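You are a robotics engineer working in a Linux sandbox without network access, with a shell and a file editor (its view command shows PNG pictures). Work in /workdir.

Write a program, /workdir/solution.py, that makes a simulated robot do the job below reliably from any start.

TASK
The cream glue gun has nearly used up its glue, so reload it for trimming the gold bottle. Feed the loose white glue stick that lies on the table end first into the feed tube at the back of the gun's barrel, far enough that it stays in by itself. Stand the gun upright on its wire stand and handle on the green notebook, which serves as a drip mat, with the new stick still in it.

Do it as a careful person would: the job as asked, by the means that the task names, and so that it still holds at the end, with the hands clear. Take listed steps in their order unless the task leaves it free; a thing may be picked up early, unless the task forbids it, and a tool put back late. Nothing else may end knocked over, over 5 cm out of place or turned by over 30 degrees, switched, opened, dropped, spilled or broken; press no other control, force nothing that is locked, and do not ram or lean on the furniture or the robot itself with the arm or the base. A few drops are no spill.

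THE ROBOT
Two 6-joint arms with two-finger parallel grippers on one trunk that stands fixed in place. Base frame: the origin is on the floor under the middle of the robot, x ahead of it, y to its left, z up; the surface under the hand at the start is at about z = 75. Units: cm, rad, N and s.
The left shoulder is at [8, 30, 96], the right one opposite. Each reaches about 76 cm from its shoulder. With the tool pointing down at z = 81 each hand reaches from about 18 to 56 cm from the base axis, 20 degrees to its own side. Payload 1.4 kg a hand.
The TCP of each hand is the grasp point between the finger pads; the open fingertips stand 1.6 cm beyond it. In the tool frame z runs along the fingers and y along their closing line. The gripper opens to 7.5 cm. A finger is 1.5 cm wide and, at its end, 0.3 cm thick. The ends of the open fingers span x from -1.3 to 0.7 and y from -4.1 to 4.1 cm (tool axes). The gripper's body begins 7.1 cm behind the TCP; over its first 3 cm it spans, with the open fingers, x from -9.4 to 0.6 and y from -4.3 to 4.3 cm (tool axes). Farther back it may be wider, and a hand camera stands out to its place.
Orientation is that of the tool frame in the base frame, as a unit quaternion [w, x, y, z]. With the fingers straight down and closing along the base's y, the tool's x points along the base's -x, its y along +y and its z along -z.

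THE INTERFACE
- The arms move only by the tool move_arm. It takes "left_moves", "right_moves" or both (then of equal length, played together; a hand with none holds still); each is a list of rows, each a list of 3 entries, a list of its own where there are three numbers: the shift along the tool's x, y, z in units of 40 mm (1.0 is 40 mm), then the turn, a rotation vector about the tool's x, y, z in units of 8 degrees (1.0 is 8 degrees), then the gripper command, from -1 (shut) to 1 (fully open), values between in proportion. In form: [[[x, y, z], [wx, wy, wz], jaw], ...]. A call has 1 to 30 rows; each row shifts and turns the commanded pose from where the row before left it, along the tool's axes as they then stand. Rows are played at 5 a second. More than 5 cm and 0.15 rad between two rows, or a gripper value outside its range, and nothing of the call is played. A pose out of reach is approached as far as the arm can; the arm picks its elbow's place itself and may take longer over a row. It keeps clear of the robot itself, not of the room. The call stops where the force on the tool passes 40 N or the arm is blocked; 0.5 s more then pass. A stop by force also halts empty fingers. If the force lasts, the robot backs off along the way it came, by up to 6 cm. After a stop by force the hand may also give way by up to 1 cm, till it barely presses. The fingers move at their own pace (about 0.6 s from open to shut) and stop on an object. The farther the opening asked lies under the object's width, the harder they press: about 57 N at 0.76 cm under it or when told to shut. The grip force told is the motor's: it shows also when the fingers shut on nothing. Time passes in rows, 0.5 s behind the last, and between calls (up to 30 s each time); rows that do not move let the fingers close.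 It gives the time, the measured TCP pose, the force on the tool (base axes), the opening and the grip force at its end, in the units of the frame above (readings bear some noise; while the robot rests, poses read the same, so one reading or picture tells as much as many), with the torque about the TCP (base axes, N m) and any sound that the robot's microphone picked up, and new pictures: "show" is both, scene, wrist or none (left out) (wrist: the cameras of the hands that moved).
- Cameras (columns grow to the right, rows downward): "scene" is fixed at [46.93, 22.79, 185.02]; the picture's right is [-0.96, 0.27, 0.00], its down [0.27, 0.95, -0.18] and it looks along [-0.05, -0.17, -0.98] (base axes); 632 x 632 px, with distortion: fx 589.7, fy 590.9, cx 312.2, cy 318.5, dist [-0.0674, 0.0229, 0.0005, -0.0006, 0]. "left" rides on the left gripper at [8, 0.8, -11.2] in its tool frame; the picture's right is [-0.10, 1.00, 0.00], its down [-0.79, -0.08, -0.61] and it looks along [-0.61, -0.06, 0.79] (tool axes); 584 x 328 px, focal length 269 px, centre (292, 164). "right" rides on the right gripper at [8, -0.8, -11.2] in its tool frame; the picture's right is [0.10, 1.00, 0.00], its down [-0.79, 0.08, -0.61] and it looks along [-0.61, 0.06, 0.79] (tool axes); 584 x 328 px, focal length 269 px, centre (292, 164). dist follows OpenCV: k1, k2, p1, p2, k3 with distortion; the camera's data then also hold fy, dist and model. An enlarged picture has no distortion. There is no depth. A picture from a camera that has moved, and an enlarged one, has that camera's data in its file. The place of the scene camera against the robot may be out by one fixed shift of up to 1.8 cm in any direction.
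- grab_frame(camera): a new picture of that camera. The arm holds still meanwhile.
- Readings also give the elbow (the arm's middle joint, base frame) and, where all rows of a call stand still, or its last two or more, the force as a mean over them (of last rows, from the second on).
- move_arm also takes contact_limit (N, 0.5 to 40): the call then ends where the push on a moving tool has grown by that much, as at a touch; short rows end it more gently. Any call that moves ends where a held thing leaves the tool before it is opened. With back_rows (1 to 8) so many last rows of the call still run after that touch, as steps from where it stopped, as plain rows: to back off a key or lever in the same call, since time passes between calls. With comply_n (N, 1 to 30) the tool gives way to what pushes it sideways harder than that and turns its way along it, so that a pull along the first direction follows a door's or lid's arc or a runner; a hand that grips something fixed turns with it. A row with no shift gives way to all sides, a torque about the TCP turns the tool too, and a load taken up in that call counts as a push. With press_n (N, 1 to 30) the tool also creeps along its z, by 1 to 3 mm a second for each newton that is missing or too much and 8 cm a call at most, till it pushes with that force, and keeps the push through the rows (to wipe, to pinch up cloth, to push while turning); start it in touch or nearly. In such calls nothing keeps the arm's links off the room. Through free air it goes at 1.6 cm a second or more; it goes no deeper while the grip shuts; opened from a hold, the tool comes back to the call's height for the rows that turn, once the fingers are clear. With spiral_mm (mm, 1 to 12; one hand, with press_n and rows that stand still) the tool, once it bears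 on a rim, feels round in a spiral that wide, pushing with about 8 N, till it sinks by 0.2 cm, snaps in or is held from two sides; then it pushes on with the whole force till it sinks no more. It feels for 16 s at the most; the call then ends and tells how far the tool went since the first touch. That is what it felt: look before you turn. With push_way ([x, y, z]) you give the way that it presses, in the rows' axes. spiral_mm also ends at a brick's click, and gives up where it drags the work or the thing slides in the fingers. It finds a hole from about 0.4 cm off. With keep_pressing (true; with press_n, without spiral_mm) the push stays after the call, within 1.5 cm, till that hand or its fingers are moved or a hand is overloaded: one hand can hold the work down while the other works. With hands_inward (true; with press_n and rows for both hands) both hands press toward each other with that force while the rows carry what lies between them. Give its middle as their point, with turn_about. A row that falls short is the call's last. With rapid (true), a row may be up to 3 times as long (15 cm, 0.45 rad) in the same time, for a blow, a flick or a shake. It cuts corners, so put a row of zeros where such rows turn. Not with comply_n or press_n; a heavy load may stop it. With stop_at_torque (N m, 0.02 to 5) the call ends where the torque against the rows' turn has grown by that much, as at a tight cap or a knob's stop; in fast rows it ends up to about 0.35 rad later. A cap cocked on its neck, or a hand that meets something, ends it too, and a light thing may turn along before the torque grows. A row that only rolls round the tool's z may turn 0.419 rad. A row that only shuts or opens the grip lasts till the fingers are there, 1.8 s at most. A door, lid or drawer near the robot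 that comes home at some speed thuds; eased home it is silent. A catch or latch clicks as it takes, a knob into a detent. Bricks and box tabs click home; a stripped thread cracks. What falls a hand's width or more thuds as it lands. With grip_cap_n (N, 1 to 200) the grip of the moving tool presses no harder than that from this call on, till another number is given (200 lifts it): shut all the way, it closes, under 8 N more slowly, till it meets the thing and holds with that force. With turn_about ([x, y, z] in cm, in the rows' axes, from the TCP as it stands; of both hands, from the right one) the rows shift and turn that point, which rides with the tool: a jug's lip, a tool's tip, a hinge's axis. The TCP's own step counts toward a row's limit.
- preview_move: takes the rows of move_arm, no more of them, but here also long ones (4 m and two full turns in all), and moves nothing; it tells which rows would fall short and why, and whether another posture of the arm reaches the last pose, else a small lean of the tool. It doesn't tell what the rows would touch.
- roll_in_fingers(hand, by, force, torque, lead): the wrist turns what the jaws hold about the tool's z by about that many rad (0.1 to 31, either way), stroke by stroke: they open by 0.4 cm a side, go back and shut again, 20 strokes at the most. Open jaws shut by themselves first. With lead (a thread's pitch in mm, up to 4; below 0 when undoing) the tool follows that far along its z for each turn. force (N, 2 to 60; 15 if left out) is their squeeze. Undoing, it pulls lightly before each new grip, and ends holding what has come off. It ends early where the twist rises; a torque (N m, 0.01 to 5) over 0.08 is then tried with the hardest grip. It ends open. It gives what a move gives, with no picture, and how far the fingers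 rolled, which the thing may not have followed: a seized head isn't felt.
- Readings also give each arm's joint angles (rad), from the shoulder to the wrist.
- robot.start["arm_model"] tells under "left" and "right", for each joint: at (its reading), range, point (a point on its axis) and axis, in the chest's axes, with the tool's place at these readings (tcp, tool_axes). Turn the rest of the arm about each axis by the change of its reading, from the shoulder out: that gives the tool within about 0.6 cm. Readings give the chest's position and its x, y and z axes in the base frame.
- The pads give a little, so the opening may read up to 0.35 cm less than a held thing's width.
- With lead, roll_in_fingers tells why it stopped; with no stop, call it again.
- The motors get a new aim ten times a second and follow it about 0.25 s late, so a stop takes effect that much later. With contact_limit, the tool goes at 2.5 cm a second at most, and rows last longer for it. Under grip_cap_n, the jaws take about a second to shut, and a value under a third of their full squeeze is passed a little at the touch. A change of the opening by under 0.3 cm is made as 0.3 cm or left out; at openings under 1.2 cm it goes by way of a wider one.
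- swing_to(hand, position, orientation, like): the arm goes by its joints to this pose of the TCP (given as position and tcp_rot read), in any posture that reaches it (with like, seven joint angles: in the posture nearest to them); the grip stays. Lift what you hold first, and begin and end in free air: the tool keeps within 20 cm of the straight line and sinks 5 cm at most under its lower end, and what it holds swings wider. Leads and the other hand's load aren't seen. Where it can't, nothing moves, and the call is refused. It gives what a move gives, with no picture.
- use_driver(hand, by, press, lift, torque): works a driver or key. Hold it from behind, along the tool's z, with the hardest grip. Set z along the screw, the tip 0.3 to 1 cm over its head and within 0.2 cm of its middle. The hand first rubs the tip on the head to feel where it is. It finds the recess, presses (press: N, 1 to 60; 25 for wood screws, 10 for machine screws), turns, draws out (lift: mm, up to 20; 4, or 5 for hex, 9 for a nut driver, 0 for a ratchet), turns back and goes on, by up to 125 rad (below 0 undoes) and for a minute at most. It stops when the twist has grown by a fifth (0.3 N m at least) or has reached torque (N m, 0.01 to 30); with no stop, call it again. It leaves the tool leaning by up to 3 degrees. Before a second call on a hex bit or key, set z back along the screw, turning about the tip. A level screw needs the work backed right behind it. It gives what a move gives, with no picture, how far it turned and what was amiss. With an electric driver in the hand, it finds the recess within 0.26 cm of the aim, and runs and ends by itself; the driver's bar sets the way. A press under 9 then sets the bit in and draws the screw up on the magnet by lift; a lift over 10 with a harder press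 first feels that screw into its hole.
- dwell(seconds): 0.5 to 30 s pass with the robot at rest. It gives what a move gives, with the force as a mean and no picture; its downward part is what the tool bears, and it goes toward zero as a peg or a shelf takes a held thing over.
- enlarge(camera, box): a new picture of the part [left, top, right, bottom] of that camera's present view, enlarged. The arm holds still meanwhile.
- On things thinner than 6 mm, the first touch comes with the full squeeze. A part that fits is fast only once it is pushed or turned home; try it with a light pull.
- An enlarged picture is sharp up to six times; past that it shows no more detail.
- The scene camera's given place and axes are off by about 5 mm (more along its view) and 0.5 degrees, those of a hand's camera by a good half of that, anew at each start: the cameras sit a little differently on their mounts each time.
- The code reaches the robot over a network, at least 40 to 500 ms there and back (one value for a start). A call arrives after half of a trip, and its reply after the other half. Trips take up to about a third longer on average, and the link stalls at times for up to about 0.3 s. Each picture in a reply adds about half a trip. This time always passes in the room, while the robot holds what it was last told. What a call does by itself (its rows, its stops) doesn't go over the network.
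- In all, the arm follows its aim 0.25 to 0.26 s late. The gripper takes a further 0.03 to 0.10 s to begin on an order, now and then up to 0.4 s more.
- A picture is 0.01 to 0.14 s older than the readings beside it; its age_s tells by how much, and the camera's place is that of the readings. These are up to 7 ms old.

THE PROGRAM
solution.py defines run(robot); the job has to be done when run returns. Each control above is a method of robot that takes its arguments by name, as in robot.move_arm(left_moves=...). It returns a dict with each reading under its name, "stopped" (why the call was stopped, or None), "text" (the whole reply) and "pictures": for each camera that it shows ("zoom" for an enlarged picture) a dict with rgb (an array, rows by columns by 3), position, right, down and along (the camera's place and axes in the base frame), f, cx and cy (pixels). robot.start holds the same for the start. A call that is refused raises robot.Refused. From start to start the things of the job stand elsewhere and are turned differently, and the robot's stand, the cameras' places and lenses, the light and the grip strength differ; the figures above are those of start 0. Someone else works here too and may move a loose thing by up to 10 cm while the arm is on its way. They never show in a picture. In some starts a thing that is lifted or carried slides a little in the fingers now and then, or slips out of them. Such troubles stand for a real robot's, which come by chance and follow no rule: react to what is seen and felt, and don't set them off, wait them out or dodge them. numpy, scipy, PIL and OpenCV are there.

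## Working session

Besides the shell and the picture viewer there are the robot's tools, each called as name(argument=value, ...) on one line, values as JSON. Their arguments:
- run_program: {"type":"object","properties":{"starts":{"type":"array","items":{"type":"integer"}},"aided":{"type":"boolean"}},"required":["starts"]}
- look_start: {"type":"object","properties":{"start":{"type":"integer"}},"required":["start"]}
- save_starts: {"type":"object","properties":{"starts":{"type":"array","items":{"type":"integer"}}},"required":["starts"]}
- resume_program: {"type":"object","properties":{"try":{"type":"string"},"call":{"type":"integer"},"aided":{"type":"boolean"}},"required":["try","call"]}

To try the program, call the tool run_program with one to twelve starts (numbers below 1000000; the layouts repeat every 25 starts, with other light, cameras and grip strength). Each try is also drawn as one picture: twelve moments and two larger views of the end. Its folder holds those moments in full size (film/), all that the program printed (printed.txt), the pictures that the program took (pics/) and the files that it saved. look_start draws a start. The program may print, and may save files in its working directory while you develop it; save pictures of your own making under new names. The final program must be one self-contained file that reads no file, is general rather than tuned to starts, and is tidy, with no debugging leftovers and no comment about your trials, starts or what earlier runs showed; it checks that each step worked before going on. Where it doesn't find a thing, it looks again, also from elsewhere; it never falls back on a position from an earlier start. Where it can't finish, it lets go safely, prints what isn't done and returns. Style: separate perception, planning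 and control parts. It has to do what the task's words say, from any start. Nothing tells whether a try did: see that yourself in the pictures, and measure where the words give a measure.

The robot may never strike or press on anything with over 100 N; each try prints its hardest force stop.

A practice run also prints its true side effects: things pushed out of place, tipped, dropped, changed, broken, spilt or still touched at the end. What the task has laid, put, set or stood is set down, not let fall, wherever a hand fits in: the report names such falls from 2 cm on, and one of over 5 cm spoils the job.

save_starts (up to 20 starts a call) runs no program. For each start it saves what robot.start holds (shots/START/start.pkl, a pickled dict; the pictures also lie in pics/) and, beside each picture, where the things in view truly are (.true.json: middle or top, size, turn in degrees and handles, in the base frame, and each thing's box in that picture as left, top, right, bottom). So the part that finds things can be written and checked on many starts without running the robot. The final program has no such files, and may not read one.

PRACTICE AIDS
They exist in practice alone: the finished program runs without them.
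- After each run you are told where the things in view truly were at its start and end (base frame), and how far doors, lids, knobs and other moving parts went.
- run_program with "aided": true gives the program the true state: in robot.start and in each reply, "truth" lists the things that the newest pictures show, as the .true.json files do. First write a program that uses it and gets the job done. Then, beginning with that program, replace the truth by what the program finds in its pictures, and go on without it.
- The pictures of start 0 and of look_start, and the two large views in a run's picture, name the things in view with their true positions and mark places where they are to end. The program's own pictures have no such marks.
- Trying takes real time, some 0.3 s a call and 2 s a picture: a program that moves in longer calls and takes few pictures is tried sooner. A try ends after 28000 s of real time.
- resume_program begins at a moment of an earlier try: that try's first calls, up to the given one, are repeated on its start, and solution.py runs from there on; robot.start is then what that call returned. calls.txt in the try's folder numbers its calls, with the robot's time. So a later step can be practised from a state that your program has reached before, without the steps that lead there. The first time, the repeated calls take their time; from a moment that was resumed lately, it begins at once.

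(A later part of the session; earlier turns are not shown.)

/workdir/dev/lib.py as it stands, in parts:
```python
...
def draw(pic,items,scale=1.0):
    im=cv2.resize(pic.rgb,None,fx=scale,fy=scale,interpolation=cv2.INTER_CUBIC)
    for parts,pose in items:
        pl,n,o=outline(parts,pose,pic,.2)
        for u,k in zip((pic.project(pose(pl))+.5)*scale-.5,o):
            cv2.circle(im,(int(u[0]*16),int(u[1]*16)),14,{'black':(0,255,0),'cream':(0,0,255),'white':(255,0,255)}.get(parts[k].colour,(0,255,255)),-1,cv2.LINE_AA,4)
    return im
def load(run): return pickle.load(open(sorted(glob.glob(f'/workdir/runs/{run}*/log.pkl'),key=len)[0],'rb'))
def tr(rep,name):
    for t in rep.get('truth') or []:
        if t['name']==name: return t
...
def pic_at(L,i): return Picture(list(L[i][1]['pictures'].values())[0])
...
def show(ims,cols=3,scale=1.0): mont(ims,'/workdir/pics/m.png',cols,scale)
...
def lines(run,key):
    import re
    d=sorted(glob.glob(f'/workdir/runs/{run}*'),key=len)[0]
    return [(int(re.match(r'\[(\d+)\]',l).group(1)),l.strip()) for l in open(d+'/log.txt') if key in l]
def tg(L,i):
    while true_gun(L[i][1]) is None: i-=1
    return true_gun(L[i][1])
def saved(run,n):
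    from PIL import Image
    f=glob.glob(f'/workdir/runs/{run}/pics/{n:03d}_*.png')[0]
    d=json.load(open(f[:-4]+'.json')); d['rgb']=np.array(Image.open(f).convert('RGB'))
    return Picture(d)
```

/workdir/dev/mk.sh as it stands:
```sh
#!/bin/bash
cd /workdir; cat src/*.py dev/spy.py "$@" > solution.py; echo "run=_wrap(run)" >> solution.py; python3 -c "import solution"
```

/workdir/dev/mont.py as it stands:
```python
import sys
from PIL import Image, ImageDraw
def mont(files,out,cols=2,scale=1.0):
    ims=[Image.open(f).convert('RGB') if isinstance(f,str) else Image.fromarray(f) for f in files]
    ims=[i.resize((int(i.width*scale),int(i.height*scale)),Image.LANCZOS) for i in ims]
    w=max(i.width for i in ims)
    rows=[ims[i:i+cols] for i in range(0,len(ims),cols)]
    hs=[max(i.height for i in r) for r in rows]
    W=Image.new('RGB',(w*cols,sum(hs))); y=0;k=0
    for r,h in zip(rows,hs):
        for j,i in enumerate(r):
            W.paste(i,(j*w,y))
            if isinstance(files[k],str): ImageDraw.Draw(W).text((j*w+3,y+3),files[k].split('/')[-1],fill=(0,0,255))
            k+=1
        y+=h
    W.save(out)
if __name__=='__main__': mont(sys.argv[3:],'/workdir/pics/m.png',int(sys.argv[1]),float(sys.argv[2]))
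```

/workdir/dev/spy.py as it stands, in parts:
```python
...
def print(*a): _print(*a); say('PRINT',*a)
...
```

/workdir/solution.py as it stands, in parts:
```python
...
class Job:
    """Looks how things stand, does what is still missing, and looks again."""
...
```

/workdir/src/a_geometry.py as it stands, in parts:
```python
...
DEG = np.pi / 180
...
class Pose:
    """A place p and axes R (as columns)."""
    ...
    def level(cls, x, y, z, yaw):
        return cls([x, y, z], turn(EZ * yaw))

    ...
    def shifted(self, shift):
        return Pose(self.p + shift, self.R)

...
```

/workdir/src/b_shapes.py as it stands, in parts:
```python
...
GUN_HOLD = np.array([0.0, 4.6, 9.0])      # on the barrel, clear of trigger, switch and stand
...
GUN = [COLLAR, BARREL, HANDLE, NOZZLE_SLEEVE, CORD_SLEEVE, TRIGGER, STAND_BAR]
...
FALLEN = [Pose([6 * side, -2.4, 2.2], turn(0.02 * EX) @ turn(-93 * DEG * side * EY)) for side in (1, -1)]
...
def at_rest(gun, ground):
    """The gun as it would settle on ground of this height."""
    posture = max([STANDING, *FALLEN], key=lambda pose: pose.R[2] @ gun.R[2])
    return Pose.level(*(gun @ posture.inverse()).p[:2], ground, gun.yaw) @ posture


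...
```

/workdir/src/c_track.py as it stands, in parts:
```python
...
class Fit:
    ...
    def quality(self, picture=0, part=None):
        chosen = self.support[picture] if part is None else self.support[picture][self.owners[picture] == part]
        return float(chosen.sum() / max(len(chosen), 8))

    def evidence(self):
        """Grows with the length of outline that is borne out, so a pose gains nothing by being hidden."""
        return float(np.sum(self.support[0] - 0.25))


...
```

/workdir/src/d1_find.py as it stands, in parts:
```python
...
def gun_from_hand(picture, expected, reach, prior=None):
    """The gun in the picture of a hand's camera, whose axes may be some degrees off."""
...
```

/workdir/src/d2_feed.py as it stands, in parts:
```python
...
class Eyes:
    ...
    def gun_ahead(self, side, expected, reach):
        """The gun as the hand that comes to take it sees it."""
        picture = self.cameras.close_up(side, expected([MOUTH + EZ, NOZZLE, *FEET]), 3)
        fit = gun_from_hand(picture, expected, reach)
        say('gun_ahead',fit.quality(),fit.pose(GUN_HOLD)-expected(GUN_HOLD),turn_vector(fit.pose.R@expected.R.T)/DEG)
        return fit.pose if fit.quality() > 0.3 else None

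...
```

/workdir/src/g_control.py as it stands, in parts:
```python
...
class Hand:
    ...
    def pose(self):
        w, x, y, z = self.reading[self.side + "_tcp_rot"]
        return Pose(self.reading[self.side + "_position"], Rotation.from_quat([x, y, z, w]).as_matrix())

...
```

```bash
cd /workdir; export OMP_NUM_THREADS=1; cp -r src bak/src_053; grep -h "righting\|gun_ahead\|TEXT\|SWING\|REFUSED" runs/053_start59/log.txt | head -12 | cut -c1-170; for s in 54 56; do echo == $s; grep -h "righting\|SWING\|REFUSED\|lifted\|rested" runs/053_start$s/log.txt | cut -c1-130; done; cd dev; cat > t58.py <<'E'
from lib import *
L=load('053_start59'); ims=[]
for i,l in lines('053_start59','gun_ahead')[2:4]:
    pic=pic_at(L,i); g=at_rest(tg(L,i),75)
    t=tr(L[i][1],'glue gun'); 
    g=Pose.level(0,0,75,(t['yaw']+90)*DEG)@FALLEN[1]; g=g.shifted((np.array(t['centre'])-g([0,2.33,6.4]))*[1,1,0])
    f=gun_from_hand(pic,g,3.0); print(l,f.quality(),f.evidence(),f.pose(GUN_HOLD)-g(GUN_HOLD))
    ims.append(draw(pic,[(GUN,f.pose)]))
show(ims,2)
E
python3 t58.py
```

```text
[17] gun_ahead 0.57 [ 0.72 -0.5  -0.07] [ 2.83 -3.12  1.63]
[19] gun_ahead 0.54 [-0.01 -0.11  0.35] [-0.33  0.56  0.43]
[97] TEXT left hand out of reach, approached as far as the arm can: row 8 (row 8: the arm is stretched; short by 0.4 cm and 0.07 rad)
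[98] SWING [ 0.   -0.07  0.    0.11 -0.08 -0.    0.  ] [ 0.37 -0.09  0.4 ]
[109] righting right [-0.6 -4.5  3.5] [0.68 0.2  0.71] [52.12 -1.83 77.2 ] 70.0 93.0
[113] gun_ahead 0.41 [-0.27  0.58 -1.82] [-1.08  2.64  2.  ]
[116] gun_ahead 0.25 [0.41 0.11 0.31] [ 0.65  0.78 -0.03]
[124] righting right [-0.6 -4.5  3.5] [0.68 0.2  0.71] [52.12 -1.83 77.2 ] 70.0 93.0
[128] gun_ahead 0.4 [-0.28  0.65 -1.82] [-1.05  2.56  1.95]
[130] gun_ahead 0.27 [0.44 0.05 0.26] [ 0.57  0.66 -0.01]
[138] righting right [-0.6 -4.5  3.5] [0.68 0.2  0.71] [52.12 -1.83 77.2 ] 70.0 93.0
[142] gun_ahead 0.4 [-0.24  0.5  -1.82] [-1.06  2.69  1.87]
== 54
[92] REFUSED swing_to it found no way there; nothing moved
[103] righting left [-0.6   8.33  7.19] [ 0.77 -0.55  0.33] [54.3  -5.71 77.2 ] 90.0 93.0
[119] lifted 4.75 4.74 ([58.8, -5.2, 83.6], 25.0, 92)
[135] rested [ 0.45 -0.59 -0.44] ([53.2, 0.1, 76.9], 89.0, 90)
[145] righting left [-0.6   8.33  7.19] [ 0.95  0.02 -0.31] [53.1   3.21 75.  ] 30.0 0.0
[162] lifted 4.99 4.91 ([51.5, 0.2, 83.4], 82.0, 91)
[177] rested [ 0.03 -0.12  0.63] ([52.1, 4.7, 81.6], 29.0, 2)
[206] lifted 3.38 3.38 ([50.1, 5.0, 86.9], 28.0, 3)
[222] rested [0.31 0.02 0.1 ] ([66.3, 28.0, 82.7], 106.0, 0)
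== 56
[112] righting left [-0.6   8.33  7.19] [ 0.77 -0.55  0.33] [53.72 -0.52 77.2 ] 80.0 93.0
[128] lifted 4.7 0.0 ([60.6, -4.3, 76.8], 35.0, 92)
[137] righting left [-0.6   8.33  7.19] [ 0.77 -0.55  0.33] [53.72 -0.52 77.2 ] 80.0 93.0
[151] lifted 4.66 4.66 ([60.0, -4.0, 82.2], 34.0, 94)
[164] rested [ 0.42 -0.2   1.3 ] ([52.9, 5.8, 77.6], 80.0, 100)
[174] righting left [-0.6   8.33  7.19] [ 0.95  0.02 -0.31] [53.94  3.97 75.  ] 40.0 0.0
[187] lifted 4.96 4.96 ([51.6, 5.8, 83.9], 70.0, 91)
[189] SWING [ 0.   -0.01  0.    0.02 -0.03  0.    0.  ] [-0.28  0.32 -1.2 ]
[198] righting left [-0.6   8.33  7.19] [ 0.98 -0.15  0.09] [53.72 -0.52 77.2 ] 80.0 93.0
[213] lifted 4.64 4.64 ([52.1, 8.6, 84.5], 52.0, 93)
[227] rested [ 0.31 -0.09  0.25] ([52.6, 5.2, 77.1], 80.0, 96)
[237] righting left [-0.6   8.33  7.19] [ 0.95  0.02 -0.31] [53.94  3.97 75.  ] 40.0 0.0
[252] lifted 5.0 5.0 ([52.3, 5.4, 84.4], 72.0, 91)
[254] SWING [-0.   -0.01  0.    0.05 -0.04  0.    0.  ] [-0.26  0.33 -1.31]
[269] rested [ 0.23 -0.22 -0.25] ([52.4, 4.6, 81.6], 39.0, 3)
[295] lifted 3.57 0.0 ([43.1, 0.6, 77.0], 46.0, 92)
[303] righting left [0.6  8.33 7.19] [-0.95  0.02 -0.31] [ 54.76 -14.61  75.  ] 80.0 0.0
[318] lifted 4.96 4.89 ([43.6, 0.9, 83.5], 55.0, 97)
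[320] SWING [ 0.    0.    0.    0.   -0.01  0.    0.  ] [-0.4   0.07 -1.16]
[337] rested [ 0.1  -0.18 -1.01] ([52.0, -15.1, 81.5], 79.0, 1)
[364] lifted 3.55 3.55 ([51.2, -14.0, 85.7], 78.0, 6)
[379] rested [ 0.25  0.02 -0.62] ([61.2, 31.0, 82.8], 64.0, 1)
[113] gun_ahead 0.41 [-0.27  0.58 -1.82] [-1.08  2.64  2.  ] 0.41298262784676926 51.82847565527261 [-0.32  0.12 -1.82]
[116] gun_ahead 0.25 [0.41 0.11 0.31] [ 0.65  0.78 -0.03] 0.24958189573589223 -0.1363019900991358 [ 0.08  0.21 -1.48]
```

View /workdir/pics/m.png

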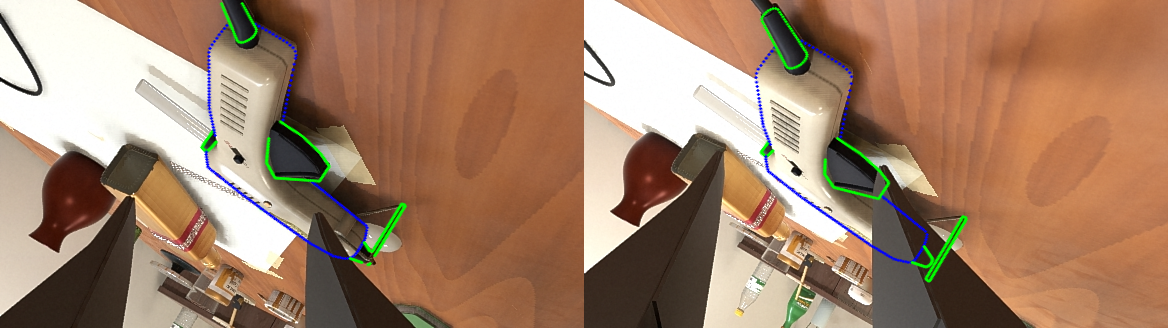

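```bash
cd /workdir; export OMP_NUM_THREADS=1; python3 - <<'E'
def sub(f,a,b):
    s=open(f).read(); assert s.count(a)==1,(f,a,s.count(a)); open(f,'w').write(s.replace(a,b))
sub('src/d2_feed.py','''"""The gun as the hand that comes to take it sees it."""''','''"""The gun as the hand that comes to take it sees it. The wider the search, the better it has to fit."""''')
sub('src/d2_feed.py','''        return fit.pose if fit.quality() > 0.3 else None''','''        return fit.pose if fit.quality() > 0.15 + 0.05 * reach else None''')
E
python3 dev/final.py; python3 -c "import solution"; cp -r src bak/src_054; cp solution.py bak/solution_054.py; grep -n "say(\|pickle\|open(" solution.py | head
```

```text
undefined set()
1954 lines
```

run_program(starts=[424,425,426,427,428,429,430,431,432,433,434,435])

```text
start 424: the program ran to its end; ended at 127 s after 117 calls; force stops 0; side effects: none; picture: runs/054_start424/film.png
truly, at the start (base frame, cm): glue stick middle [55.0, -27.0, 75.5], turned 0.0 degrees; glue gun feed tube top [62.0, -6.2, 84.9], turned 0.0 degrees; glue gun middle [62.0, -7.3, 81.4], turned -90.0 degrees; notebook middle [67.3, 37.7, 75.6], turned 95.0 degrees; glue gun trigger middle [62.0, -8.4, 79.4], slid to -0.0 (shut 0.0, open 1.4); wooden gift tag middle [69.5, -39.0, 75.1], turned -78.0 degrees; red satin ribbon middle [75.0, -26.6, 75.2], its own corners [[63.4, -25.2, 75.0], [63.7, -28.9, 75.0], [86.4, -27.5, 75.7], [86.4, -24.2, 75.1]], 100% lying open; wire stand middle [62.0, -0.8, 76.0], turned to -0.0 degrees (shut 0.0, open 62.0); box lid middle [72.5, -51.0, 80.2], turned -84.0 degrees; gold rhinestone strip middle [76.4, -20.9, 75.1], its own corners [[65.1, -21.8, 75.1], [65.3, -23.2, 75.1], [87.9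, -20.7, 75.1], [87.7, -19.2, 75.1]], 100% lying open; gift box middle [72.5, -51.0, 77.6], turned -84.0 degrees; silver rhinestone strip middle [75.2, 8.0, 75.1], its own corners [[64.6, 11.7, 75.1], [64.2, 10.2, 75.1], [86.1, 5.1, 75.1], [86.5, 6.6, 75.1]], 100% lying open; gold rosette middle [82.5, -31.0, 75.4], turned -80.0 degrees
truly, at the end (base frame, cm): glue stick middle [71.6, 36.4, 88.8], turned 129.0 degrees; glue gun feed tube top [67.5, 38.2, 86.2], turned 67.0 degrees; glue gun middle [68.5, 37.8, 82.7], turned -23.0 degrees; notebook middle [67.3, 37.7, 75.6], turned 95.0 degrees; wire stand middle [62.6, 40.3, 77.3], turned to -0.0 degrees (shut 0.0, open 62.0); heat switch middle [69.9, 35.3, 83.3], slid to 0.0 (shut 0.0, open 0.6); glue gun trigger middle [69.6, 37.3, 80.7], slid to -0.0 (shut 0.0, open 1.4)
truly, parts that move: glue gun trigger slides from 0 (shut) to 14 (open) mm: -0 at the start, -0 to -0 on the way, -0 at the end; wire stand turns from 0 (shut) to 62 (open) degrees: -0 at the start, -0 to 0.2 on the way, -0 at the end; heat switch slides from 0 (shut) to 6 (open) mm: 0 at the start, 0 to 0 on the way, 0 at the end; dial turns from 0 (shut) to 355 (open) degrees: 0 at the start, 0 to 0 on the way, 0 at the end
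Done: the stick is 3.9 cm deep in the gun, which stands on the notebook.

start 425: the program ran to its end; ended at 211 s after 139 calls; force stops 0; side effects: none; picture: runs/054_start425/film.png
truly, at the start (base frame, cm): glue stick middle [50.0, -27.0, 75.5], turned 0.0 degrees; glue gun feed tube top [57.0, -6.2, 84.9], turned 0.0 degrees; glue gun middle [57.0, -7.3, 81.4], turned -90.0 degrees; notebook middle [54.6, 34.2, 75.6], turned 164.0 degrees; glue gun trigger middle [57.0, -8.4, 79.4], slid to -0.0 (shut 0.0, open 1.4); wooden gift tag middle [64.5, -39.0, 75.1], turned -78.0 degrees; red satin ribbon middle [70.0, -26.6, 75.2], its own corners [[58.4, -25.2, 75.0], [58.7, -28.9, 75.0], [81.4, -27.5, 75.7], [81.4, -24.2, 75.1]], 100% lying open; gold rhinestone strip middle [71.4, -20.9, 75.1], its own corners [[60.1, -21.8, 75.1], [60.3, -23.2, 75.1], [82.9, -20.7, 75.1], [82.7, -19.2, 75.1]], 100% lying open; box lid middle [67.5, -51.0, 80.2], turned -84.0 degrees; wire stand middle [57.0, -0.8, 76.0], turned to -0.0 degrees (shut 0.0, open 62.0); gift box middle [67.5, -51.0, 77.6], turned -84.0 degrees; silver rhinestone strip middle [70.2, 8.0, 75.1], its own corners [[59.6, 11.7, 75.1], [59.2, 10.2, 75.1], [81.1, 5.1, 75.1], [81.5, 6.6, 75.1]], 100% lying open; gold rosette middle [77.5, -31.0, 75.4], turned -80.0 degrees; silver rosette middle [80.0, -35.5, 75.4], turned -60.0 degrees; glue stick cup middle [66.5, -63.5, 78.0], turned -90.0 degrees
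truly, at the end (base frame, cm): glue stick middle [57.0, 36.9, 88.7], turned -161.0 degrees; glue gun feed tube top [54.0, 33.8, 86.2], turned 136.0 degrees; glue gun middle [54.7, 34.6, 82.7], turned 46.0 degrees; notebook middle [54.6, 34.2, 75.6], turned 163.0 degrees; heat switch middle [57.5, 35.0, 83.3], slid to 0.0 (shut 0.0, open 0.6); glue gun trigger middle [55.6, 35.4, 80.7], slid to -0.0 (shut 0.0, open 1.4); wire stand middle [50.2, 30.0, 77.3], turned to -0.0 degrees (shut 0.0, open 62.0); box lid middle [67.5, -51.0, 80.2], turned -84.0 degrees; wooden gift tag middle [64.5, -39.0, 75.1], turned -78.0 degrees
truly, parts that move: glue gun trigger slides from 0 (shut) to 14 (open) mm: -0 at the start, -0 to -0 on the way, -0 at the end; wire stand turns from 0 (shut) to 62 (open) degrees: -0 at the start, -0 to 0.6 on the way, -0 at the end; heat switch slides from 0 (shut) to 6 (open) mm: 0 at the start, 0 to 0 on the way, 0 at the end; dial turns from 0 (shut) to 355 (open) degrees: 0 at the start, 0 to 0 on the way, 0 at the end
Trouble: the glue gun has slipped out of the fingers.
Done: the stick is 4.0 cm deep in the gun, which stands on the notebook.

start 426: the program ran to its end; ended at 274 s after 174 calls; force stops 0; side effects: none; picture: runs/054_start426/film.png
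truly, at the start (base frame, cm): glue stick middle [45.0, -27.0, 75.5], turned 0.0 degrees; glue gun feed tube top [52.0, -6.2, 84.9], turned 0.0 degrees; glue gun middle [52.0, -7.3, 81.4], turned -90.0 degrees; notebook middle [55.2, 37.8, 75.6], turned -155.0 degrees; heat switch middle [50.3, -9.5, 82.0], slid to 0.0 (shut 0.0, open 0.6); wooden gift tag middle [59.5, -39.0, 75.1], turned -78.0 degrees; glue gun trigger middle [52.0, -8.4, 79.4], slid to -0.0 (shut 0.0, open 1.4); red satin ribbon middle [65.0, -26.6, 75.2], its own corners [[53.4, -25.2, 75.0], [53.7, -28.9, 75.0], [76.4, -27.5, 75.7], [76.4, -24.2, 75.1]], 100% lying open; gold rhinestone strip middle [66.4, -20.9, 75.1], its own corners [[55.1, -21.8, 75.1], [55.3, -23.2, 75.1], [77.9, -20.7, 75.1], [77.7, -19.2, 75.1]], 100% lying open; box lid middle [62.5, -51.0, 80.2], turned -84.0 degrees; gift box middle [62.5, -51.0, 77.6], turned -84.0 degrees; wire stand middle [52.0, -0.8, 76.0], turned to -0.0 degrees (shut 0.0, open 62.0); gold rosette middle [72.5, -31.0, 75.4], turned -80.0 degrees; silver rhinestone strip middle [65.2, 8.0, 75.1], its own corners [[54.6, 11.7, 75.1], [54.2, 10.2, 75.1], [76.1, 5.1, 75.1], [76.5, 6.6, 75.1]], 100% lying open; silver rosette middle [75.0, -35.5, 75.4], turned -60.0 degrees; paint dish middle [72.0, 52.0, 76.7], turned -90.0 degrees
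truly, at the end (base frame, cm): glue stick middle [58.5, 34.9, 88.8], turned 109.0 degrees; glue gun feed tube top [55.1, 37.7, 86.2], turned 51.0 degrees; glue gun middle [55.9, 37.0, 82.7], turned -39.0 degrees; notebook middle [55.2, 37.8, 75.6], turned -155.0 degrees; wire stand middle [50.9, 41.1, 77.3], turned to -0.0 degrees (shut 0.0, open 62.0); heat switch middle [56.6, 34.3, 83.3], slid to 0.0 (shut 0.0, open 0.6); box lid middle [62.5, -51.0, 80.2], turned -84.0 degrees; wooden gift tag middle [59.5, -39.0, 75.1], turned -78.0 degrees; gift box middle [62.5, -51.0, 77.6], turned -84.0 degrees; glue stick cup middle [61.5, -63.5, 78.0], turned -90.0 degrees
truly, parts that move: heat switch slides from 0 (shut) to 6 (open) mm: 0 at the start, 0 to 0 on the way, 0 at the end; glue gun trigger slides from 0 (shut) to 14 (open) mm: -0 at the start, -0 to -0 on the way, -0 at the end; wire stand turns from 0 (shut) to 62 (open) degrees: -0 at the start, -0 to 0.4 on the way, -0 at the end; dial turns from 0 (shut) to 355 (open) degrees: 0 at the start, 0 to 0 on the way, 0 at the end
Trouble: the glue gun has slipped out of the fingers.
Trouble: the glue gun has slipped out of the fingers.
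Done: the stick is 4.0 cm deep in the gun, which stands on the notebook.

start 427: the program ran to its end; ended at 134 s after 114 calls; force stops 0; side effects: none; picture: runs/054_start427/film.png
truly, at the start (base frame, cm): glue stick middle [45.0, -27.0, 75.5], turned 0.0 degrees; glue gun feed tube top [52.0, -6.2, 84.9], turned 0.0 degrees; glue gun middle [52.0, -7.3, 81.4], turned -90.0 degrees; notebook middle [45.8, 27.0, 75.6], turned 114.0 degrees; heat switch middle [50.3, -9.5, 82.0], slid to 0.0 (shut 0.0, open 0.6); wooden gift tag middle [59.5, -39.0, 75.1], turned -78.0 degrees; glue gun trigger middle [52.0, -8.4, 79.4], slid to -0.0 (shut 0.0, open 1.4); red satin ribbon middle [65.0, -26.6, 75.2], its own corners [[53.4, -25.2, 75.0], [53.7, -28.9, 75.0], [76.4, -27.5, 75.7], [76.4, -24.2, 75.1]], 100% lying open; gold rhinestone strip middle [66.4, -20.9, 75.1], its own corners [[55.1, -21.8, 75.1], [55.3, -23.2, 75.1], [77.9, -20.7, 75.1], [77.7, -19.2, 75.1]], 100% lying open; box lid middle [62.5, -51.0, 80.2], turned -84.0 degrees; gift box middle [62.5, -51.0, 77.6], turned -84.0 degrees; wire stand middle [52.0, -0.8, 76.0], turned to -0.0 degrees (shut 0.0, open 62.0); gold rosette middle [72.5, -31.0, 75.4], turned -80.0 degrees; silver rhinestone strip middle [65.2, 8.0, 75.1], its own corners [[54.6, 11.7, 75.1], [54.2, 10.2, 75.1], [76.1, 5.1, 75.1], [76.5, 6.6, 75.1]], 100% lying open; silver rosette middle [75.0, -35.5, 75.4], turned -60.0 degrees; glue stick cup middle [61.5, -63.5, 78.0], turned -90.0 degrees
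truly, at the end (base frame, cm): glue stick middle [50.6, 27.0, 88.9], turned 145.0 degrees; glue gun feed tube top [46.1, 27.4, 86.2], turned 86.0 degrees; glue gun middle [47.2, 27.3, 82.7], turned -4.0 degrees; notebook middle [45.8, 27.0, 75.6], turned 114.0 degrees; wire stand middle [40.8, 27.8, 77.3], turned to -0.0 degrees (shut 0.0, open 62.0); heat switch middle [49.3, 25.5, 83.3], slid to 0.0 (shut 0.0, open 0.6); box lid middle [62.5, -51.0, 80.2], turned -84.0 degrees; wooden gift tag middle [59.5, -39.0, 75.1], turned -78.0 degrees; gift box middle [62.5, -51.0, 77.6], turned -84.0 degrees; glue stick cup middle [61.5, -63.5, 78.0], turned -90.0 degrees
truly, parts that move: heat switch slides from 0 (shut) to 6 (open) mm: 0 at the start, 0 to 0 on the way, 0 at the end; glue gun trigger slides from 0 (shut) to 14 (open) mm: -0 at the start, -0 to -0 on the way, -0 at the end; wire stand turns from 0 (shut) to 62 (open) degrees: -0 at the start, -0 to 0.4 on the way, -0 at the end
Done: the stick is 3.7 cm deep in the gun, which stands on the notebook.

start 428: the program ran to its end; ended at 660 s after 495 calls; force stops 0; side effects: none; picture: runs/054_start428/film.png
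truly, at the start (base frame, cm): glue stick middle [45.0, -27.0, 75.5], turned 0.0 degrees; glue gun feed tube top [52.0, -6.2, 84.9], turned 0.0 degrees; glue gun middle [52.0, -7.3, 81.4], turned -90.0 degrees; notebook middle [47.3, 25.0, 75.6], turned -122.0 degrees; heat switch middle [50.3, -9.5, 82.0], slid to 0.0 (shut 0.0, open 0.6); wooden gift tag middle [59.5, -39.0, 75.1], turned -78.0 degrees; glue gun trigger middle [52.0, -8.4, 79.4], slid to -0.0 (shut 0.0, open 1.4); red satin ribbon middle [65.0, -26.6, 75.2], its own corners [[53.4, -25.2, 75.0], [53.7, -28.9, 75.0], [76.4, -27.5, 75.7], [76.4, -24.2, 75.1]], 100% lying open; gold rhinestone strip middle [66.4, -20.9, 75.1], its own corners [[55.1, -21.8, 75.1], [55.3, -23.2, 75.1], [77.9, -20.7, 75.1], [77.7, -19.2, 75.1]], 100% lying open; box lid middle [62.5, -51.0, 80.2], turned -84.0 degrees; gift box middle [62.5, -51.0, 77.6], turned -84.0 degrees; wire stand middle [52.0, -0.8, 76.0], turned to -0.0 degrees (shut 0.0, open 62.0); gold rosette middle [72.5, -31.0, 75.4], turned -80.0 degrees; silver rhinestone strip middle [65.2, 8.0, 75.1], its own corners [[54.6, 11.7, 75.1], [54.2, 10.2, 75.1], [76.1, 5.1, 75.1], [76.5, 6.6, 75.1]], 100% lying open; silver rosette middle [75.0, -35.5, 75.4], turned -60.0 degrees; glue stick cup middle [61.5, -63.5, 78.0], turned -90.0 degrees
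truly, at the end (base frame, cm): glue stick middle [45.3, -16.2, 87.5], turned 128.0 degrees; glue gun feed tube top [41.2, -14.7, 84.9], turned 70.0 degrees; glue gun middle [42.2, -15.1, 81.4], turned -20.0 degrees; notebook middle [47.3, 25.0, 75.6], turned -122.0 degrees; glue gun trigger middle [43.3, -15.5, 79.4], slid to -0.0 (shut 0.0, open 1.4); box lid middle [62.5, -51.0, 80.2], turned -84.0 degrees; wooden gift tag middle [59.5, -39.0, 75.1], turned -78.0 degrees; gift box middle [62.5, -51.0, 77.6], turned -84.0 degrees; wire stand middle [36.2, -12.8, 76.0], turned to -0.0 degrees (shut 0.0, open 62.0); glue stick cup middle [61.5, -63.5, 78.0], turned -90.0 degrees
truly, parts that move: heat switch slides from 0 (shut) to 6 (open) mm: 0 at the start, 0 to 0 on the way, 0 at the end; glue gun trigger slides from 0 (shut) to 14 (open) mm: -0 at the start, -0 to -0 on the way, -0 at the end; wire stand turns from 0 (shut) to 62 (open) degrees: -0 at the start, -0 to 0.4 on the way, -0 at the end
Trouble: the glue gun has slipped out of the fingers.
Trouble: the fingers did not shut squarely on the gun.
Trouble: the fingers did not shut squarely on the gun.
Trouble: the fingers did not shut squarely on the gun.
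Trouble: the fingers did not shut squarely on the gun.
Trouble: the fingers did not shut squarely on the gun.
Trouble: the fingers did not shut squarely on the gun.
Trouble: the fingers did not shut squarely on the gun.
Trouble: the fingers did not shut squarely on the gun.
Not done: the gun was not seen to stand on the notebook.

start 429: the program ran to its end; ended at 145 s after 124 calls; force stops 0; side effects: none; picture: runs/054_start429/film.png
truly, at the start (base frame, cm): glue stick middle [55.0, -27.0, 75.5], turned 0.0 degrees; glue gun feed tube top [62.0, -6.2, 84.9], turned 0.0 degrees; glue gun middle [62.0, -7.3, 81.4], turned -90.0 degrees; notebook middle [65.1, 27.7, 75.6], turned -46.0 degrees; heat switch middle [60.3, -9.5, 82.0], slid to 0.0 (shut 0.0, open 0.6); glue gun trigger middle [62.0, -8.4, 79.4], slid to -0.0 (shut 0.0, open 1.4); wooden gift tag middle [69.5, -39.0, 75.1], turned -78.0 degrees; red satin ribbon middle [75.0, -26.6, 75.2], its own corners [[63.4, -25.2, 75.0], [63.7, -28.9, 75.0], [86.4, -27.5, 75.7], [86.4, -24.2, 75.1]], 100% lying open; wire stand middle [62.0, -0.8, 76.0], turned to -0.0 degrees (shut 0.0, open 62.0); box lid middle [72.5, -51.0, 80.2], turned -84.0 degrees; gold rhinestone strip middle [76.4, -20.9, 75.1], its own corners [[65.1, -21.8, 75.1], [65.3, -23.2, 75.1], [87.9, -20.7, 75.1], [87.7, -19.2, 75.1]], 100% lying open; gift box middle [72.5, -51.0, 77.6], turned -84.0 degrees; silver rhinestone strip middle [75.2, 8.0, 75.1], its own corners [[64.6, 11.7, 75.1], [64.2, 10.2, 75.1], [86.1, 5.1, 75.1], [86.5, 6.6, 75.1]], 100% lying open; gold rosette middle [82.5, -31.0, 75.4], turned -80.0 degrees
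truly, at the end (base frame, cm): glue stick middle [69.8, 28.8, 88.9], turned 136.0 degrees; glue gun feed tube top [65.5, 27.6, 86.2], turned 106.0 degrees; glue gun middle [66.5, 27.8, 82.7], turned 16.0 degrees; notebook middle [65.1, 27.7, 75.6], turned -46.0 degrees; wire stand middle [60.3, 26.1, 77.3], turned to -0.0 degrees (shut 0.0, open 62.0)
truly, parts that move: heat switch slides from 0 (shut) to 6 (open) mm: 0 at the start, 0 to 0 on the way, 0 at the end; glue gun trigger slides from 0 (shut) to 14 (open) mm: -0 at the start, -0 to -0 on the way, -0 at the end; wire stand turns from 0 (shut) to 62 (open) degrees: -0 at the start, -0 to 0.2 on the way, -0 at the end; dial turns from 0 (shut) to 355 (open) degrees: 0 at the start, 0 to 0 on the way, 0 at the end
Done: the stick is 3.8 cm deep in the gun, which stands on the notebook.

start 430: the program ran to its end; ended at 224 s after 147 calls; force stops 0; side effects: none; picture: runs/054_start430/film.png
truly, at the start (base frame, cm): glue stick middle [45.0, -27.0, 75.5], turned 0.0 degrees; glue gun feed tube top [52.0, -6.2, 84.9], turned 0.0 degrees; glue gun middle [52.0, -7.3, 81.4], turned -90.0 degrees; notebook middle [42.1, 24.2, 75.6], turned 100.0 degrees; heat switch middle [50.3, -9.5, 82.0], slid to 0.0 (shut 0.0, open 0.6); wooden gift tag middle [59.5, -39.0, 75.1], turned -78.0 degrees; glue gun trigger middle [52.0, -8.4, 79.4], slid to -0.0 (shut 0.0, open 1.4); red satin ribbon middle [65.0, -26.6, 75.2], its own corners [[53.4, -25.2, 75.0], [53.7, -28.9, 75.0], [76.4, -27.5, 75.7], [76.4, -24.2, 75.1]], 100% lying open; gold rhinestone strip middle [66.4, -20.9, 75.1], its own corners [[55.1, -21.8, 75.1], [55.3, -23.2, 75.1], [77.9, -20.7, 75.1], [77.7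, -19.2, 75.1]], 100% lying open; box lid middle [62.5, -51.0, 80.2], turned -84.0 degrees; gift box middle [62.5, -51.0, 77.6], turned -84.0 degrees; wire stand middle [52.0, -0.8, 76.0], turned to -0.0 degrees (shut 0.0, open 62.0); gold rosette middle [72.5, -31.0, 75.4], turned -80.0 degrees; silver rhinestone strip middle [65.2, 8.0, 75.1], its own corners [[54.6, 11.7, 75.1], [54.2, 10.2, 75.1], [76.1, 5.1, 75.1], [76.5, 6.6, 75.1]], 100% lying open; silver rosette middle [75.0, -35.5, 75.4], turned -60.0 degrees; paint dish middle [72.0, 52.0, 76.7], turned -90.0 degrees
truly, at the end (base frame, cm): glue stick middle [45.7, 26.8, 88.8], turned -106.0 degrees; glue gun feed tube top [42.2, 24.2, 86.2], turned 128.0 degrees; glue gun middle [43.0, 24.9, 82.7], turned 38.0 degrees; notebook middle [42.1, 24.2, 75.6], turned 100.0 degrees; heat switch middle [45.8, 24.9, 83.3], slid to 0.0 (shut 0.0, open 0.6); glue gun trigger middle [44.0, 25.6, 80.7], slid to -0.0 (shut 0.0, open 1.4); wire stand middle [38.0, 20.9, 77.3], turned to -0.0 degrees (shut 0.0, open 62.0); box lid middle [62.5, -51.0, 80.2], turned -84.0 degrees; wooden gift tag middle [59.5, -39.0, 75.1], turned -78.0 degrees; gift box middle [62.5, -51.0, 77.6], turned -84.0 degrees; glue stick cup middle [61.5, -63.5, 78.0], turned -90.0 degrees
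truly, parts that move: heat switch slides from 0 (shut) to 6 (open) mm: 0 at the start, 0 to 0 on the way, 0 at the end; glue gun trigger slides from 0 (shut) to 14 (open) mm: -0 at the start, -0 to -0 on the way, -0 at the end; wire stand turns from 0 (shut) to 62 (open) degrees: -0 at the start, -0 to 0.1 on the way, -0 at the end
Done: the stick is 3.8 cm deep in the gun, which stands on the notebook.

start 431: the program ran to its end; ended at 151 s after 117 calls; force stops 0; side effects: none; picture: runs/054_start431/film.png
truly, at the start (base frame, cm): glue stick middle [55.0, -27.0, 75.5], turned 0.0 degrees; glue gun feed tube top [62.0, -6.2, 84.9], turned 0.0 degrees; glue gun middle [62.0, -7.3, 81.4], turned -90.0 degrees; notebook middle [60.3, 31.1, 75.6], turned 91.0 degrees; glue gun trigger middle [62.0, -8.4, 79.4], slid to -0.0 (shut 0.0, open 1.4); wooden gift tag middle [69.5, -39.0, 75.1], turned -78.0 degrees; red satin ribbon middle [75.0, -26.6, 75.2], its own corners [[63.4, -25.2, 75.0], [63.7, -28.9, 75.0], [86.4, -27.5, 75.7], [86.4, -24.2, 75.1]], 100% lying open; wire stand middle [62.0, -0.8, 76.0], turned to -0.0 degrees (shut 0.0, open 62.0); gold rhinestone strip middle [76.4, -20.9, 75.1], its own corners [[65.1, -21.8, 75.1], [65.3, -23.2, 75.1], [87.9, -20.7, 75.1], [87.7, -19.2, 75.1]], 100% lying open; silver rhinestone strip middle [75.2, 8.0, 75.1], its own corners [[64.6, 11.7, 75.1], [64.2, 10.2, 75.1], [86.1, 5.1, 75.1], [86.5, 6.6, 75.1]], 100% lying open; gold rosette middle [82.5, -31.0, 75.4], turned -80.0 degrees
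truly, at the end (base frame, cm): glue stick middle [64.5, 29.1, 88.8], turned 89.0 degrees; glue gun feed tube top [60.5, 31.2, 86.2], turned 63.0 degrees; glue gun middle [61.5, 30.7, 82.7], turned -27.0 degrees; notebook middle [60.3, 31.1, 75.6], turned 91.0 degrees; wire stand middle [55.7, 33.6, 77.3], turned to -0.0 degrees (shut 0.0, open 62.0); heat switch middle [62.7, 28.2, 83.3], slid to 0.0 (shut 0.0, open 0.6); glue gun trigger middle [62.5, 30.2, 80.7], slid to -0.0 (shut 0.0, open 1.4)
truly, parts that move: glue gun trigger slides from 0 (shut) to 14 (open) mm: -0 at the start, -0 to -0 on the way, -0 at the end; wire stand turns from 0 (shut) to 62 (open) degrees: -0 at the start, -0 to 0.4 on the way, -0 at the end; heat switch slides from 0 (shut) to 6 (open) mm: 0 at the start, 0 to 0 on the way, 0 at the end; dial turns from 0 (shut) to 355 (open) degrees: 0 at the start, 0 to 0 on the way, 0 at the end
Done: the stick is 3.6 cm deep in the gun, which stands on the notebook.

start 432: the program ran to its end; ended at 116 s after 109 calls; force stops 0; side effects: none; picture: runs/054_start432/film.png
truly, at the start (base frame, cm): glue stick middle [50.0, -27.0, 75.5], turned 0.0 degrees; glue gun feed tube top [57.0, -6.2, 84.9], turned 0.0 degrees; glue gun middle [57.0, -7.3, 81.4], turned -90.0 degrees; notebook middle [47.5, 31.4, 75.6], turned -48.0 degrees; glue gun trigger middle [57.0, -8.4, 79.4], slid to -0.0 (shut 0.0, open 1.4); wooden gift tag middle [64.5, -39.0, 75.1], turned -78.0 degrees; red satin ribbon middle [70.0, -26.6, 75.2], its own corners [[58.4, -25.2, 75.0], [58.7, -28.9, 75.0], [81.4, -27.5, 75.7], [81.4, -24.2, 75.1]], 100% lying open; gold rhinestone strip middle [71.4, -20.9, 75.1], its own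 corners [[60.1, -21.8, 75.1], [60.3, -23.2, 75.1], [82.9, -20.7, 75.1], [82.7, -19.2, 75.1]], 100% lying open; box lid middle [67.5, -51.0, 80.2], turned -84.0 degrees; wire stand middle [57.0, -0.8, 76.0], turned to -0.0 degrees (shut 0.0, open 62.0); gift box middle [67.5, -51.0, 77.6], turned -84.0 degrees; silver rhinestone strip middle [70.2, 8.0, 75.1], its own corners [[59.6, 11.7, 75.1], [59.2, 10.2, 75.1], [81.1, 5.1, 75.1], [81.5, 6.6, 75.1]], 100% lying open; gold rosette middle [77.5, -31.0, 75.4], turned -80.0 degrees; silver rosette middle [80.0, -35.5, 75.4], turned -60.0 degrees; glue stick cup middle [66.5, -63.5, 78.0], turned -90.0 degrees
truly, at the end (base frame, cm): glue stick middle [52.3, 32.4, 88.9], turned 161.0 degrees; glue gun feed tube top [48.0, 31.3, 86.2], turned 105.0 degrees; glue gun middle [49.0, 31.6, 82.7], turned 15.0 degrees; notebook middle [47.5, 31.4, 75.6], turned -48.0 degrees; heat switch middle [51.6, 30.5, 83.3], slid to 0.0 (shut 0.0, open 0.6); glue gun trigger middle [50.1, 31.9, 80.7], slid to -0.0 (shut 0.0, open 1.4); wire stand middle [42.8, 29.9, 77.3], turned to -0.0 degrees (shut 0.0, open 62.0); box lid middle [67.5, -51.0, 80.2], turned -84.0 degrees; wooden gift tag middle [64.5, -39.0, 75.1], turned -78.0 degrees
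truly, parts that move: glue gun trigger slides from 0 (shut) to 14 (open) mm: -0 at the start, -0 to -0 on the way, -0 at the end; wire stand turns from 0 (shut) to 62 (open) degrees: -0 at the start, -0 to 0.5 on the way, -0 at the end; heat switch slides from 0 (shut) to 6 (open) mm: 0 at the start, 0 to 0 on the way, 0 at the end
Done: the stick is 3.7 cm deep in the gun, which stands on the notebook.

start 433: the program ran to its end; ended at 147 s after 124 calls; force stops 0; side effects: none; picture: runs/054_start433/film.png
truly, at the start (base frame, cm): glue stick middle [50.0, -27.0, 75.5], turned 0.0 degrees; glue gun feed tube top [57.0, -6.2, 84.9], turned 0.0 degrees; glue gun middle [57.0, -7.3, 81.4], turned -90.0 degrees; notebook middle [56.6, 24.5, 75.6], turned -7.0 degrees; glue gun trigger middle [57.0, -8.4, 79.4], slid to -0.0 (shut 0.0, open 1.4); wooden gift tag middle [64.5, -39.0, 75.1], turned -78.0 degrees; red satin ribbon middle [70.0, -26.6, 75.2], its own corners [[58.4, -25.2, 75.0], [58.7, -28.9, 75.0], [81.4, -27.5, 75.7], [81.4, -24.2, 75.1]], 100% lying open; gold rhinestone strip middle [71.4, -20.9, 75.1], its own corners [[60.1, -21.8, 75.1], [60.3, -23.2, 75.1], [82.9, -20.7, 75.1], [82.7, -19.2, 75.1]], 100% lying open; box lid middle [67.5, -51.0, 80.2], turned -84.0 degrees; wire stand middle [57.0, -0.8, 76.0], turned to -0.0 degrees (shut 0.0, open 62.0); gift box middle [67.5, -51.0, 77.6], turned -84.0 degrees; silver rhinestone strip middle [70.2, 8.0, 75.1], its own corners [[59.6, 11.7, 75.1], [59.2, 10.2, 75.1], [81.1, 5.1, 75.1], [81.5, 6.6, 75.1]], 100% lying open; gold rosette middle [77.5, -31.0, 75.4], turned -80.0 degrees; glue stick cup middle [66.5, -63.5, 78.0], turned -90.0 degrees
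truly, at the end (base frame, cm): glue stick middle [58.9, 20.4, 88.8], turned 86.0 degrees; glue gun feed tube top [57.2, 24.5, 86.2], turned 24.0 degrees; glue gun middle [57.6, 23.5, 82.7], turned -66.0 degrees; notebook middle [56.6, 24.5, 75.6], turned -7.0 degrees; wire stand middle [54.9, 29.4, 77.3], turned to -0.0 degrees (shut 0.0, open 62.0); heat switch middle [57.0, 20.8, 83.3], slid to 0.0 (shut 0.0, open 0.6); glue gun trigger middle [58.1, 22.4, 80.7], slid to -0.0 (shut 0.0, open 1.4); box lid middle [67.5, -51.0, 80.2], turned -84.0 degrees; wooden gift tag middle [64.5, -39.0, 75.1], turned -78.0 degrees
truly, parts that move: glue gun trigger slides from 0 (shut) to 14 (open) mm: -0 at the start, -0 to -0 on the way, -0 at the end; wire stand turns from 0 (shut) to 62 (open) degrees: -0 at the start, -0 to 0.4 on the way, -0 at the end; heat switch slides from 0 (shut) to 6 (open) mm: 0 at the start, 0 to 0 on the way, 0 at the end
Done: the stick is 3.8 cm deep in the gun, which stands on the notebook.

start 434: the program ran to its end; ended at 197 s after 129 calls; force stops 0; side effects: none; picture: runs/054_start434/film.png
truly, at the start (base frame, cm): glue stick middle [55.0, -27.0, 75.5], turned 0.0 degrees; glue gun feed tube top [62.0, -6.2, 84.9], turned 0.0 degrees; glue gun middle [62.0, -7.3, 81.4], turned -90.0 degrees; notebook middle [58.6, 32.6, 75.6], turned -39.0 degrees; heat switch middle [60.3, -9.5, 82.0], slid to 0.0 (shut 0.0, open 0.6); glue gun trigger middle [62.0, -8.4, 79.4], slid to -0.0 (shut 0.0, open 1.4); wooden gift tag middle [69.5, -39.0, 75.1], turned -78.0 degrees; red satin ribbon middle [75.0, -26.6, 75.2], its own corners [[63.4, -25.2, 75.0], [63.7, -28.9, 75.0], [86.4, -27.5, 75.7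], [86.4, -24.2, 75.1]], 100% lying open; wire stand middle [62.0, -0.8, 76.0], turned to -0.0 degrees (shut 0.0, open 62.0); box lid middle [72.5, -51.0, 80.2], turned -84.0 degrees; gold rhinestone strip middle [76.4, -20.9, 75.1], its own corners [[65.1, -21.8, 75.1], [65.3, -23.2, 75.1], [87.9, -20.7, 75.1], [87.7, -19.2, 75.1]], 100% lying open; gift box middle [72.5, -51.0, 77.6], turned -84.0 degrees; silver rhinestone strip middle [75.2, 8.0, 75.1], its own corners [[64.6, 11.7, 75.1], [64.2, 10.2, 75.1], [86.1, 5.1, 75.1], [86.5, 6.6, 75.1]], 100% lying open
truly, at the end (base frame, cm): glue stick middle [63.4, 34.2, 88.8], turned -43.0 degrees; glue gun feed tube top [59.2, 32.5, 86.2], turned 113.0 degrees; glue gun middle [60.2, 32.9, 82.7], turned 23.0 degrees; notebook middle [58.6, 32.6, 75.6], turned -40.0 degrees; wire stand middle [54.3, 30.3, 77.3], turned to -0.0 degrees (shut 0.0, open 62.0); glue gun trigger middle [61.3, 33.3, 80.7], slid to -0.0 (shut 0.0, open 1.4); heat switch middle [62.9, 32.2, 83.3], slid to 0.0 (shut 0.0, open 0.6)
truly, parts that move: heat switch slides from 0 (shut) to 6 (open) mm: 0 at the start, 0 to 0 on the way, 0 at the end; glue gun trigger slides from 0 (shut) to 14 (open) mm: -0 at the start, -0 to -0 on the way, -0 at the end; wire stand turns from 0 (shut) to 62 (open) degrees: -0 at the start, -0 to 0.7 on the way, -0 at the end; dial turns from 0 (shut) to 355 (open) degrees: 0 at the start, 0 to 0 on the way, 0 at the end
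Done: the stick is 3.7 cm deep in the gun, which stands on the notebook.

start 435: the program ran to its end; ended at 191 s after 123 calls; force stops 0; side effects: none; picture: runs/054_start435/film.png
truly, at the start (base frame, cm): glue stick middle [50.0, -27.0, 75.5], turned 0.0 degrees; glue gun feed tube top [57.0, -6.2, 84.9], turned 0.0 degrees; glue gun middle [57.0, -7.3, 81.4], turned -90.0 degrees; notebook middle [56.0, 29.0, 75.6], turned 17.0 degrees; glue gun trigger middle [57.0, -8.4, 79.4], slid to -0.0 (shut 0.0, open 1.4); wooden gift tag middle [64.5, -39.0, 75.1], turned -78.0 degrees; red satin ribbon middle [70.0, -26.6, 75.2], its own corners [[58.4, -25.2, 75.0], [58.7, -28.9, 75.0], [81.4, -27.5, 75.7], [81.4, -24.2, 75.1]], 100% lying open; gold rhinestone strip middle [71.4, -20.9, 75.1], its own corners [[60.1, -21.8, 75.1], [60.3, -23.2, 75.1], [82.9, -20.7, 75.1], [82.7, -19.2, 75.1]], 100% lying open; box lid middle [67.5, -51.0, 80.2], turned -84.0 degrees; wire stand middle [57.0, -0.8, 76.0], turned to -0.0 degrees (shut 0.0, open 62.0); gift box middle [67.5, -51.0, 77.6], turned -84.0 degrees; silver rhinestone strip middle [70.2, 8.0, 75.1], its own corners [[59.6, 11.7, 75.1], [59.2, 10.2, 75.1], [81.1, 5.1, 75.1], [81.5, 6.6, 75.1]], 100% lying open; glue stick cup middle [66.5, -63.5, 78.0], turned -90.0 degrees; paint dish middle [77.0, 52.0, 76.7], turned -90.0 degrees
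truly, at the end (base frame, cm): glue stick middle [59.8, 25.9, 88.9], turned 91.0 degrees; glue gun feed tube top [56.5, 29.1, 86.2], turned 46.0 degrees; glue gun middle [57.3, 28.4, 82.7], turned -44.0 degrees; notebook middle [56.0, 29.0, 75.6], turned 17.0 degrees; wire stand middle [52.7, 32.9, 77.3], turned to -0.0 degrees (shut 0.0, open 62.0); heat switch middle [57.7, 25.6, 83.3], slid to 0.0 (shut 0.0, open 0.6); glue gun trigger middle [58.1, 27.5, 80.7], slid to -0.0 (shut 0.0, open 1.4); box lid middle [67.5, -51.0, 80.2], turned -84.0 degrees; wooden gift tag middle [64.5, -39.0, 75.1], turned -78.0 degrees
truly, parts that move: glue gun trigger slides from 0 (shut) to 14 (open) mm: -0 at the start, -0 to -0 on the way, -0 at the end; wire stand turns from 0 (shut) to 62 (open) degrees: -0 at the start, -0 to 1 on the way, -0 at the end; heat switch slides from 0 (shut) to 6 (open) mm: 0 at the start, 0 to 0 on the way, 0 at the end; dial turns from 0 (shut) to 355 (open) degrees: 0 at the start, 0 to 0 on the way, 0 at the end
Done: the stick is 3.6 cm deep in the gun, which stands on the notebook.
```

```bash
cd /workdir; export OMP_NUM_THREADS=1; awk '$1>=95 && $1<=222 {printf "%s:%s:%s ", $1,$2,substr($4,1,2)}' runs/054_start428/calls.txt; echo; grep -c swing runs/054_start4*/calls.txt | tr '\n' ' '
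```

```text
95:148.9:mo 96:149.3:en 97:151.2:mo 98:152.4:mo 99:152.8:en 100:155.1:mo 101:156.3:mo 102:156.7:en 103:159.1:mo 104:160.8:mo 105:161.3:en 106:163.4:mo 107:165.4:mo 108:168.8:mo 109:174.6:mo 110:176.9:mo 111:177.4:en 112:179.9:mo 113:181.0:mo 114:181.5:en 115:182.9:mo 116:184.1:mo 117:185.3:mo 118:186.5:mo 119:187.7:mo 120:189.6:mo 121:190.1:en 122:191.8:mo 123:193.5:mo 124:195.5:mo 125:197.6:mo 126:199.6:mo 127:204.8:mo 128:205.2:gr 129:208.9:en 130:209.8:en 131:210.6:gr 132:211.4:en 133:217.2:mo 134:218.4:mo 135:219.6:sw 136:221.2:mo 137:222.8:mo 138:224.4:mo 139:226.0:mo 140:226.9:en 141:228.4:mo 142:230.0:mo 143:231.6:mo 144:233.2:mo 145:234.8:mo 146:235.7:en 147:237.2:mo 148:238.8:mo 149:240.4:mo 150:242.1:mo 151:243.7:mo 152:244.6:en 153:246.6:mo 154:248.4:mo 155:249.6:mo 156:251.2:mo 157:253.3:mo 158:254.7:mo 159:260.3:mo 160:260.7:gr 161:264.3:en 162:265.2:en 163:266.1:gr 164:266.8:en 165:272.7:mo 166:273.9:mo 167:275.1:sw 168:276.6:mo 169:277.8:sw 170:278.9:mo 171:280.1:sw 172:281.3:mo 173:282.4:sw 174:283.6:mo 175:284.8:sw 176:285.2:en 177:286.9:mo 178:288.5:mo 179:290.1:mo 180:291.7:mo 181:293.4:mo 182:294.3:en 183:295.7:mo 184:297.3:mo 185:298.9:mo 186:300.6:mo 187:302.2:mo 188:303.1:en 189:305.3:mo 190:307.3:mo 191:308.5:mo 192:310.0:mo 193:312.0:mo 194:313.4:mo 195:318.9:mo 196:319.4:gr 197:323.1:en 198:323.9:en 199:324.8:gr 200:325.5:en 201:331.4:mo 202:332.6:mo 203:333.8:sw 204:335.4:mo 205:337.0:mo 206:338.6:mo 207:340.2:mo 208:341.1:en 209:342.6:mo 210:344.2:mo 211:345.8:mo 212:347.5:mo 213:349.1:mo 214:350.0:en 215:351.4:mo 216:353.0:mo 217:354.6:mo 218:356.2:mo 219:357.9:mo 220:358.8:en 221:360.8:mo 222:362.6:mo 
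runs/054_start424/calls.txt:0 runs/054_start425/calls.txt:0 runs/054_start426/calls.txt:0 runs/054_start427/calls.txt:1 runs/054_start428/calls.txt:24 runs/054_start429/calls.txt:0 runs/054_start430/calls.txt:0 runs/054_start431/calls.txt:0 runs/054_start432/calls.txt:0 runs/054_start433/calls.txt:0 runs/054_start434/calls.txt:0 runs/054_start435/calls.txt:0 
```

```bash
cd /workdir; export OMP_NUM_THREADS=1; cat > dev/pushed.py <<'E'

def run(robot):
    job=Job(robot); job.pushes=1; job.PATIENCE=2; job.found_at=Pose.level(52,-9.6,75,0); job.run()
E
sh dev/mk.sh dev/pushed.py; cd dev; python3 - <<'E'
from lib import *
show([cv2.resize(saved('054_start428',n).rgb,(420,236 if n!=152 else 420))[:300] if n!=152 else cv2.resize(saved('054_start428',n).rgb,(420,420))[92:328] for n in (140,146,152)],3)
E
```

```text
Traceback (most recent call last):
  File "<stdin>", line 2, in <module>
  File "/workdir/dev/lib.py", line 43, in saved
    f=glob.glob(f'/workdir/runs/{run}/pics/{n:03d}_*.png')[0]
      ~~~~~~~~~~~~~~~~~~~~~~~~~~~~~~~~~~~~~~~~~~~~~~~~~~~~^^^
IndexError: list index out of range
```

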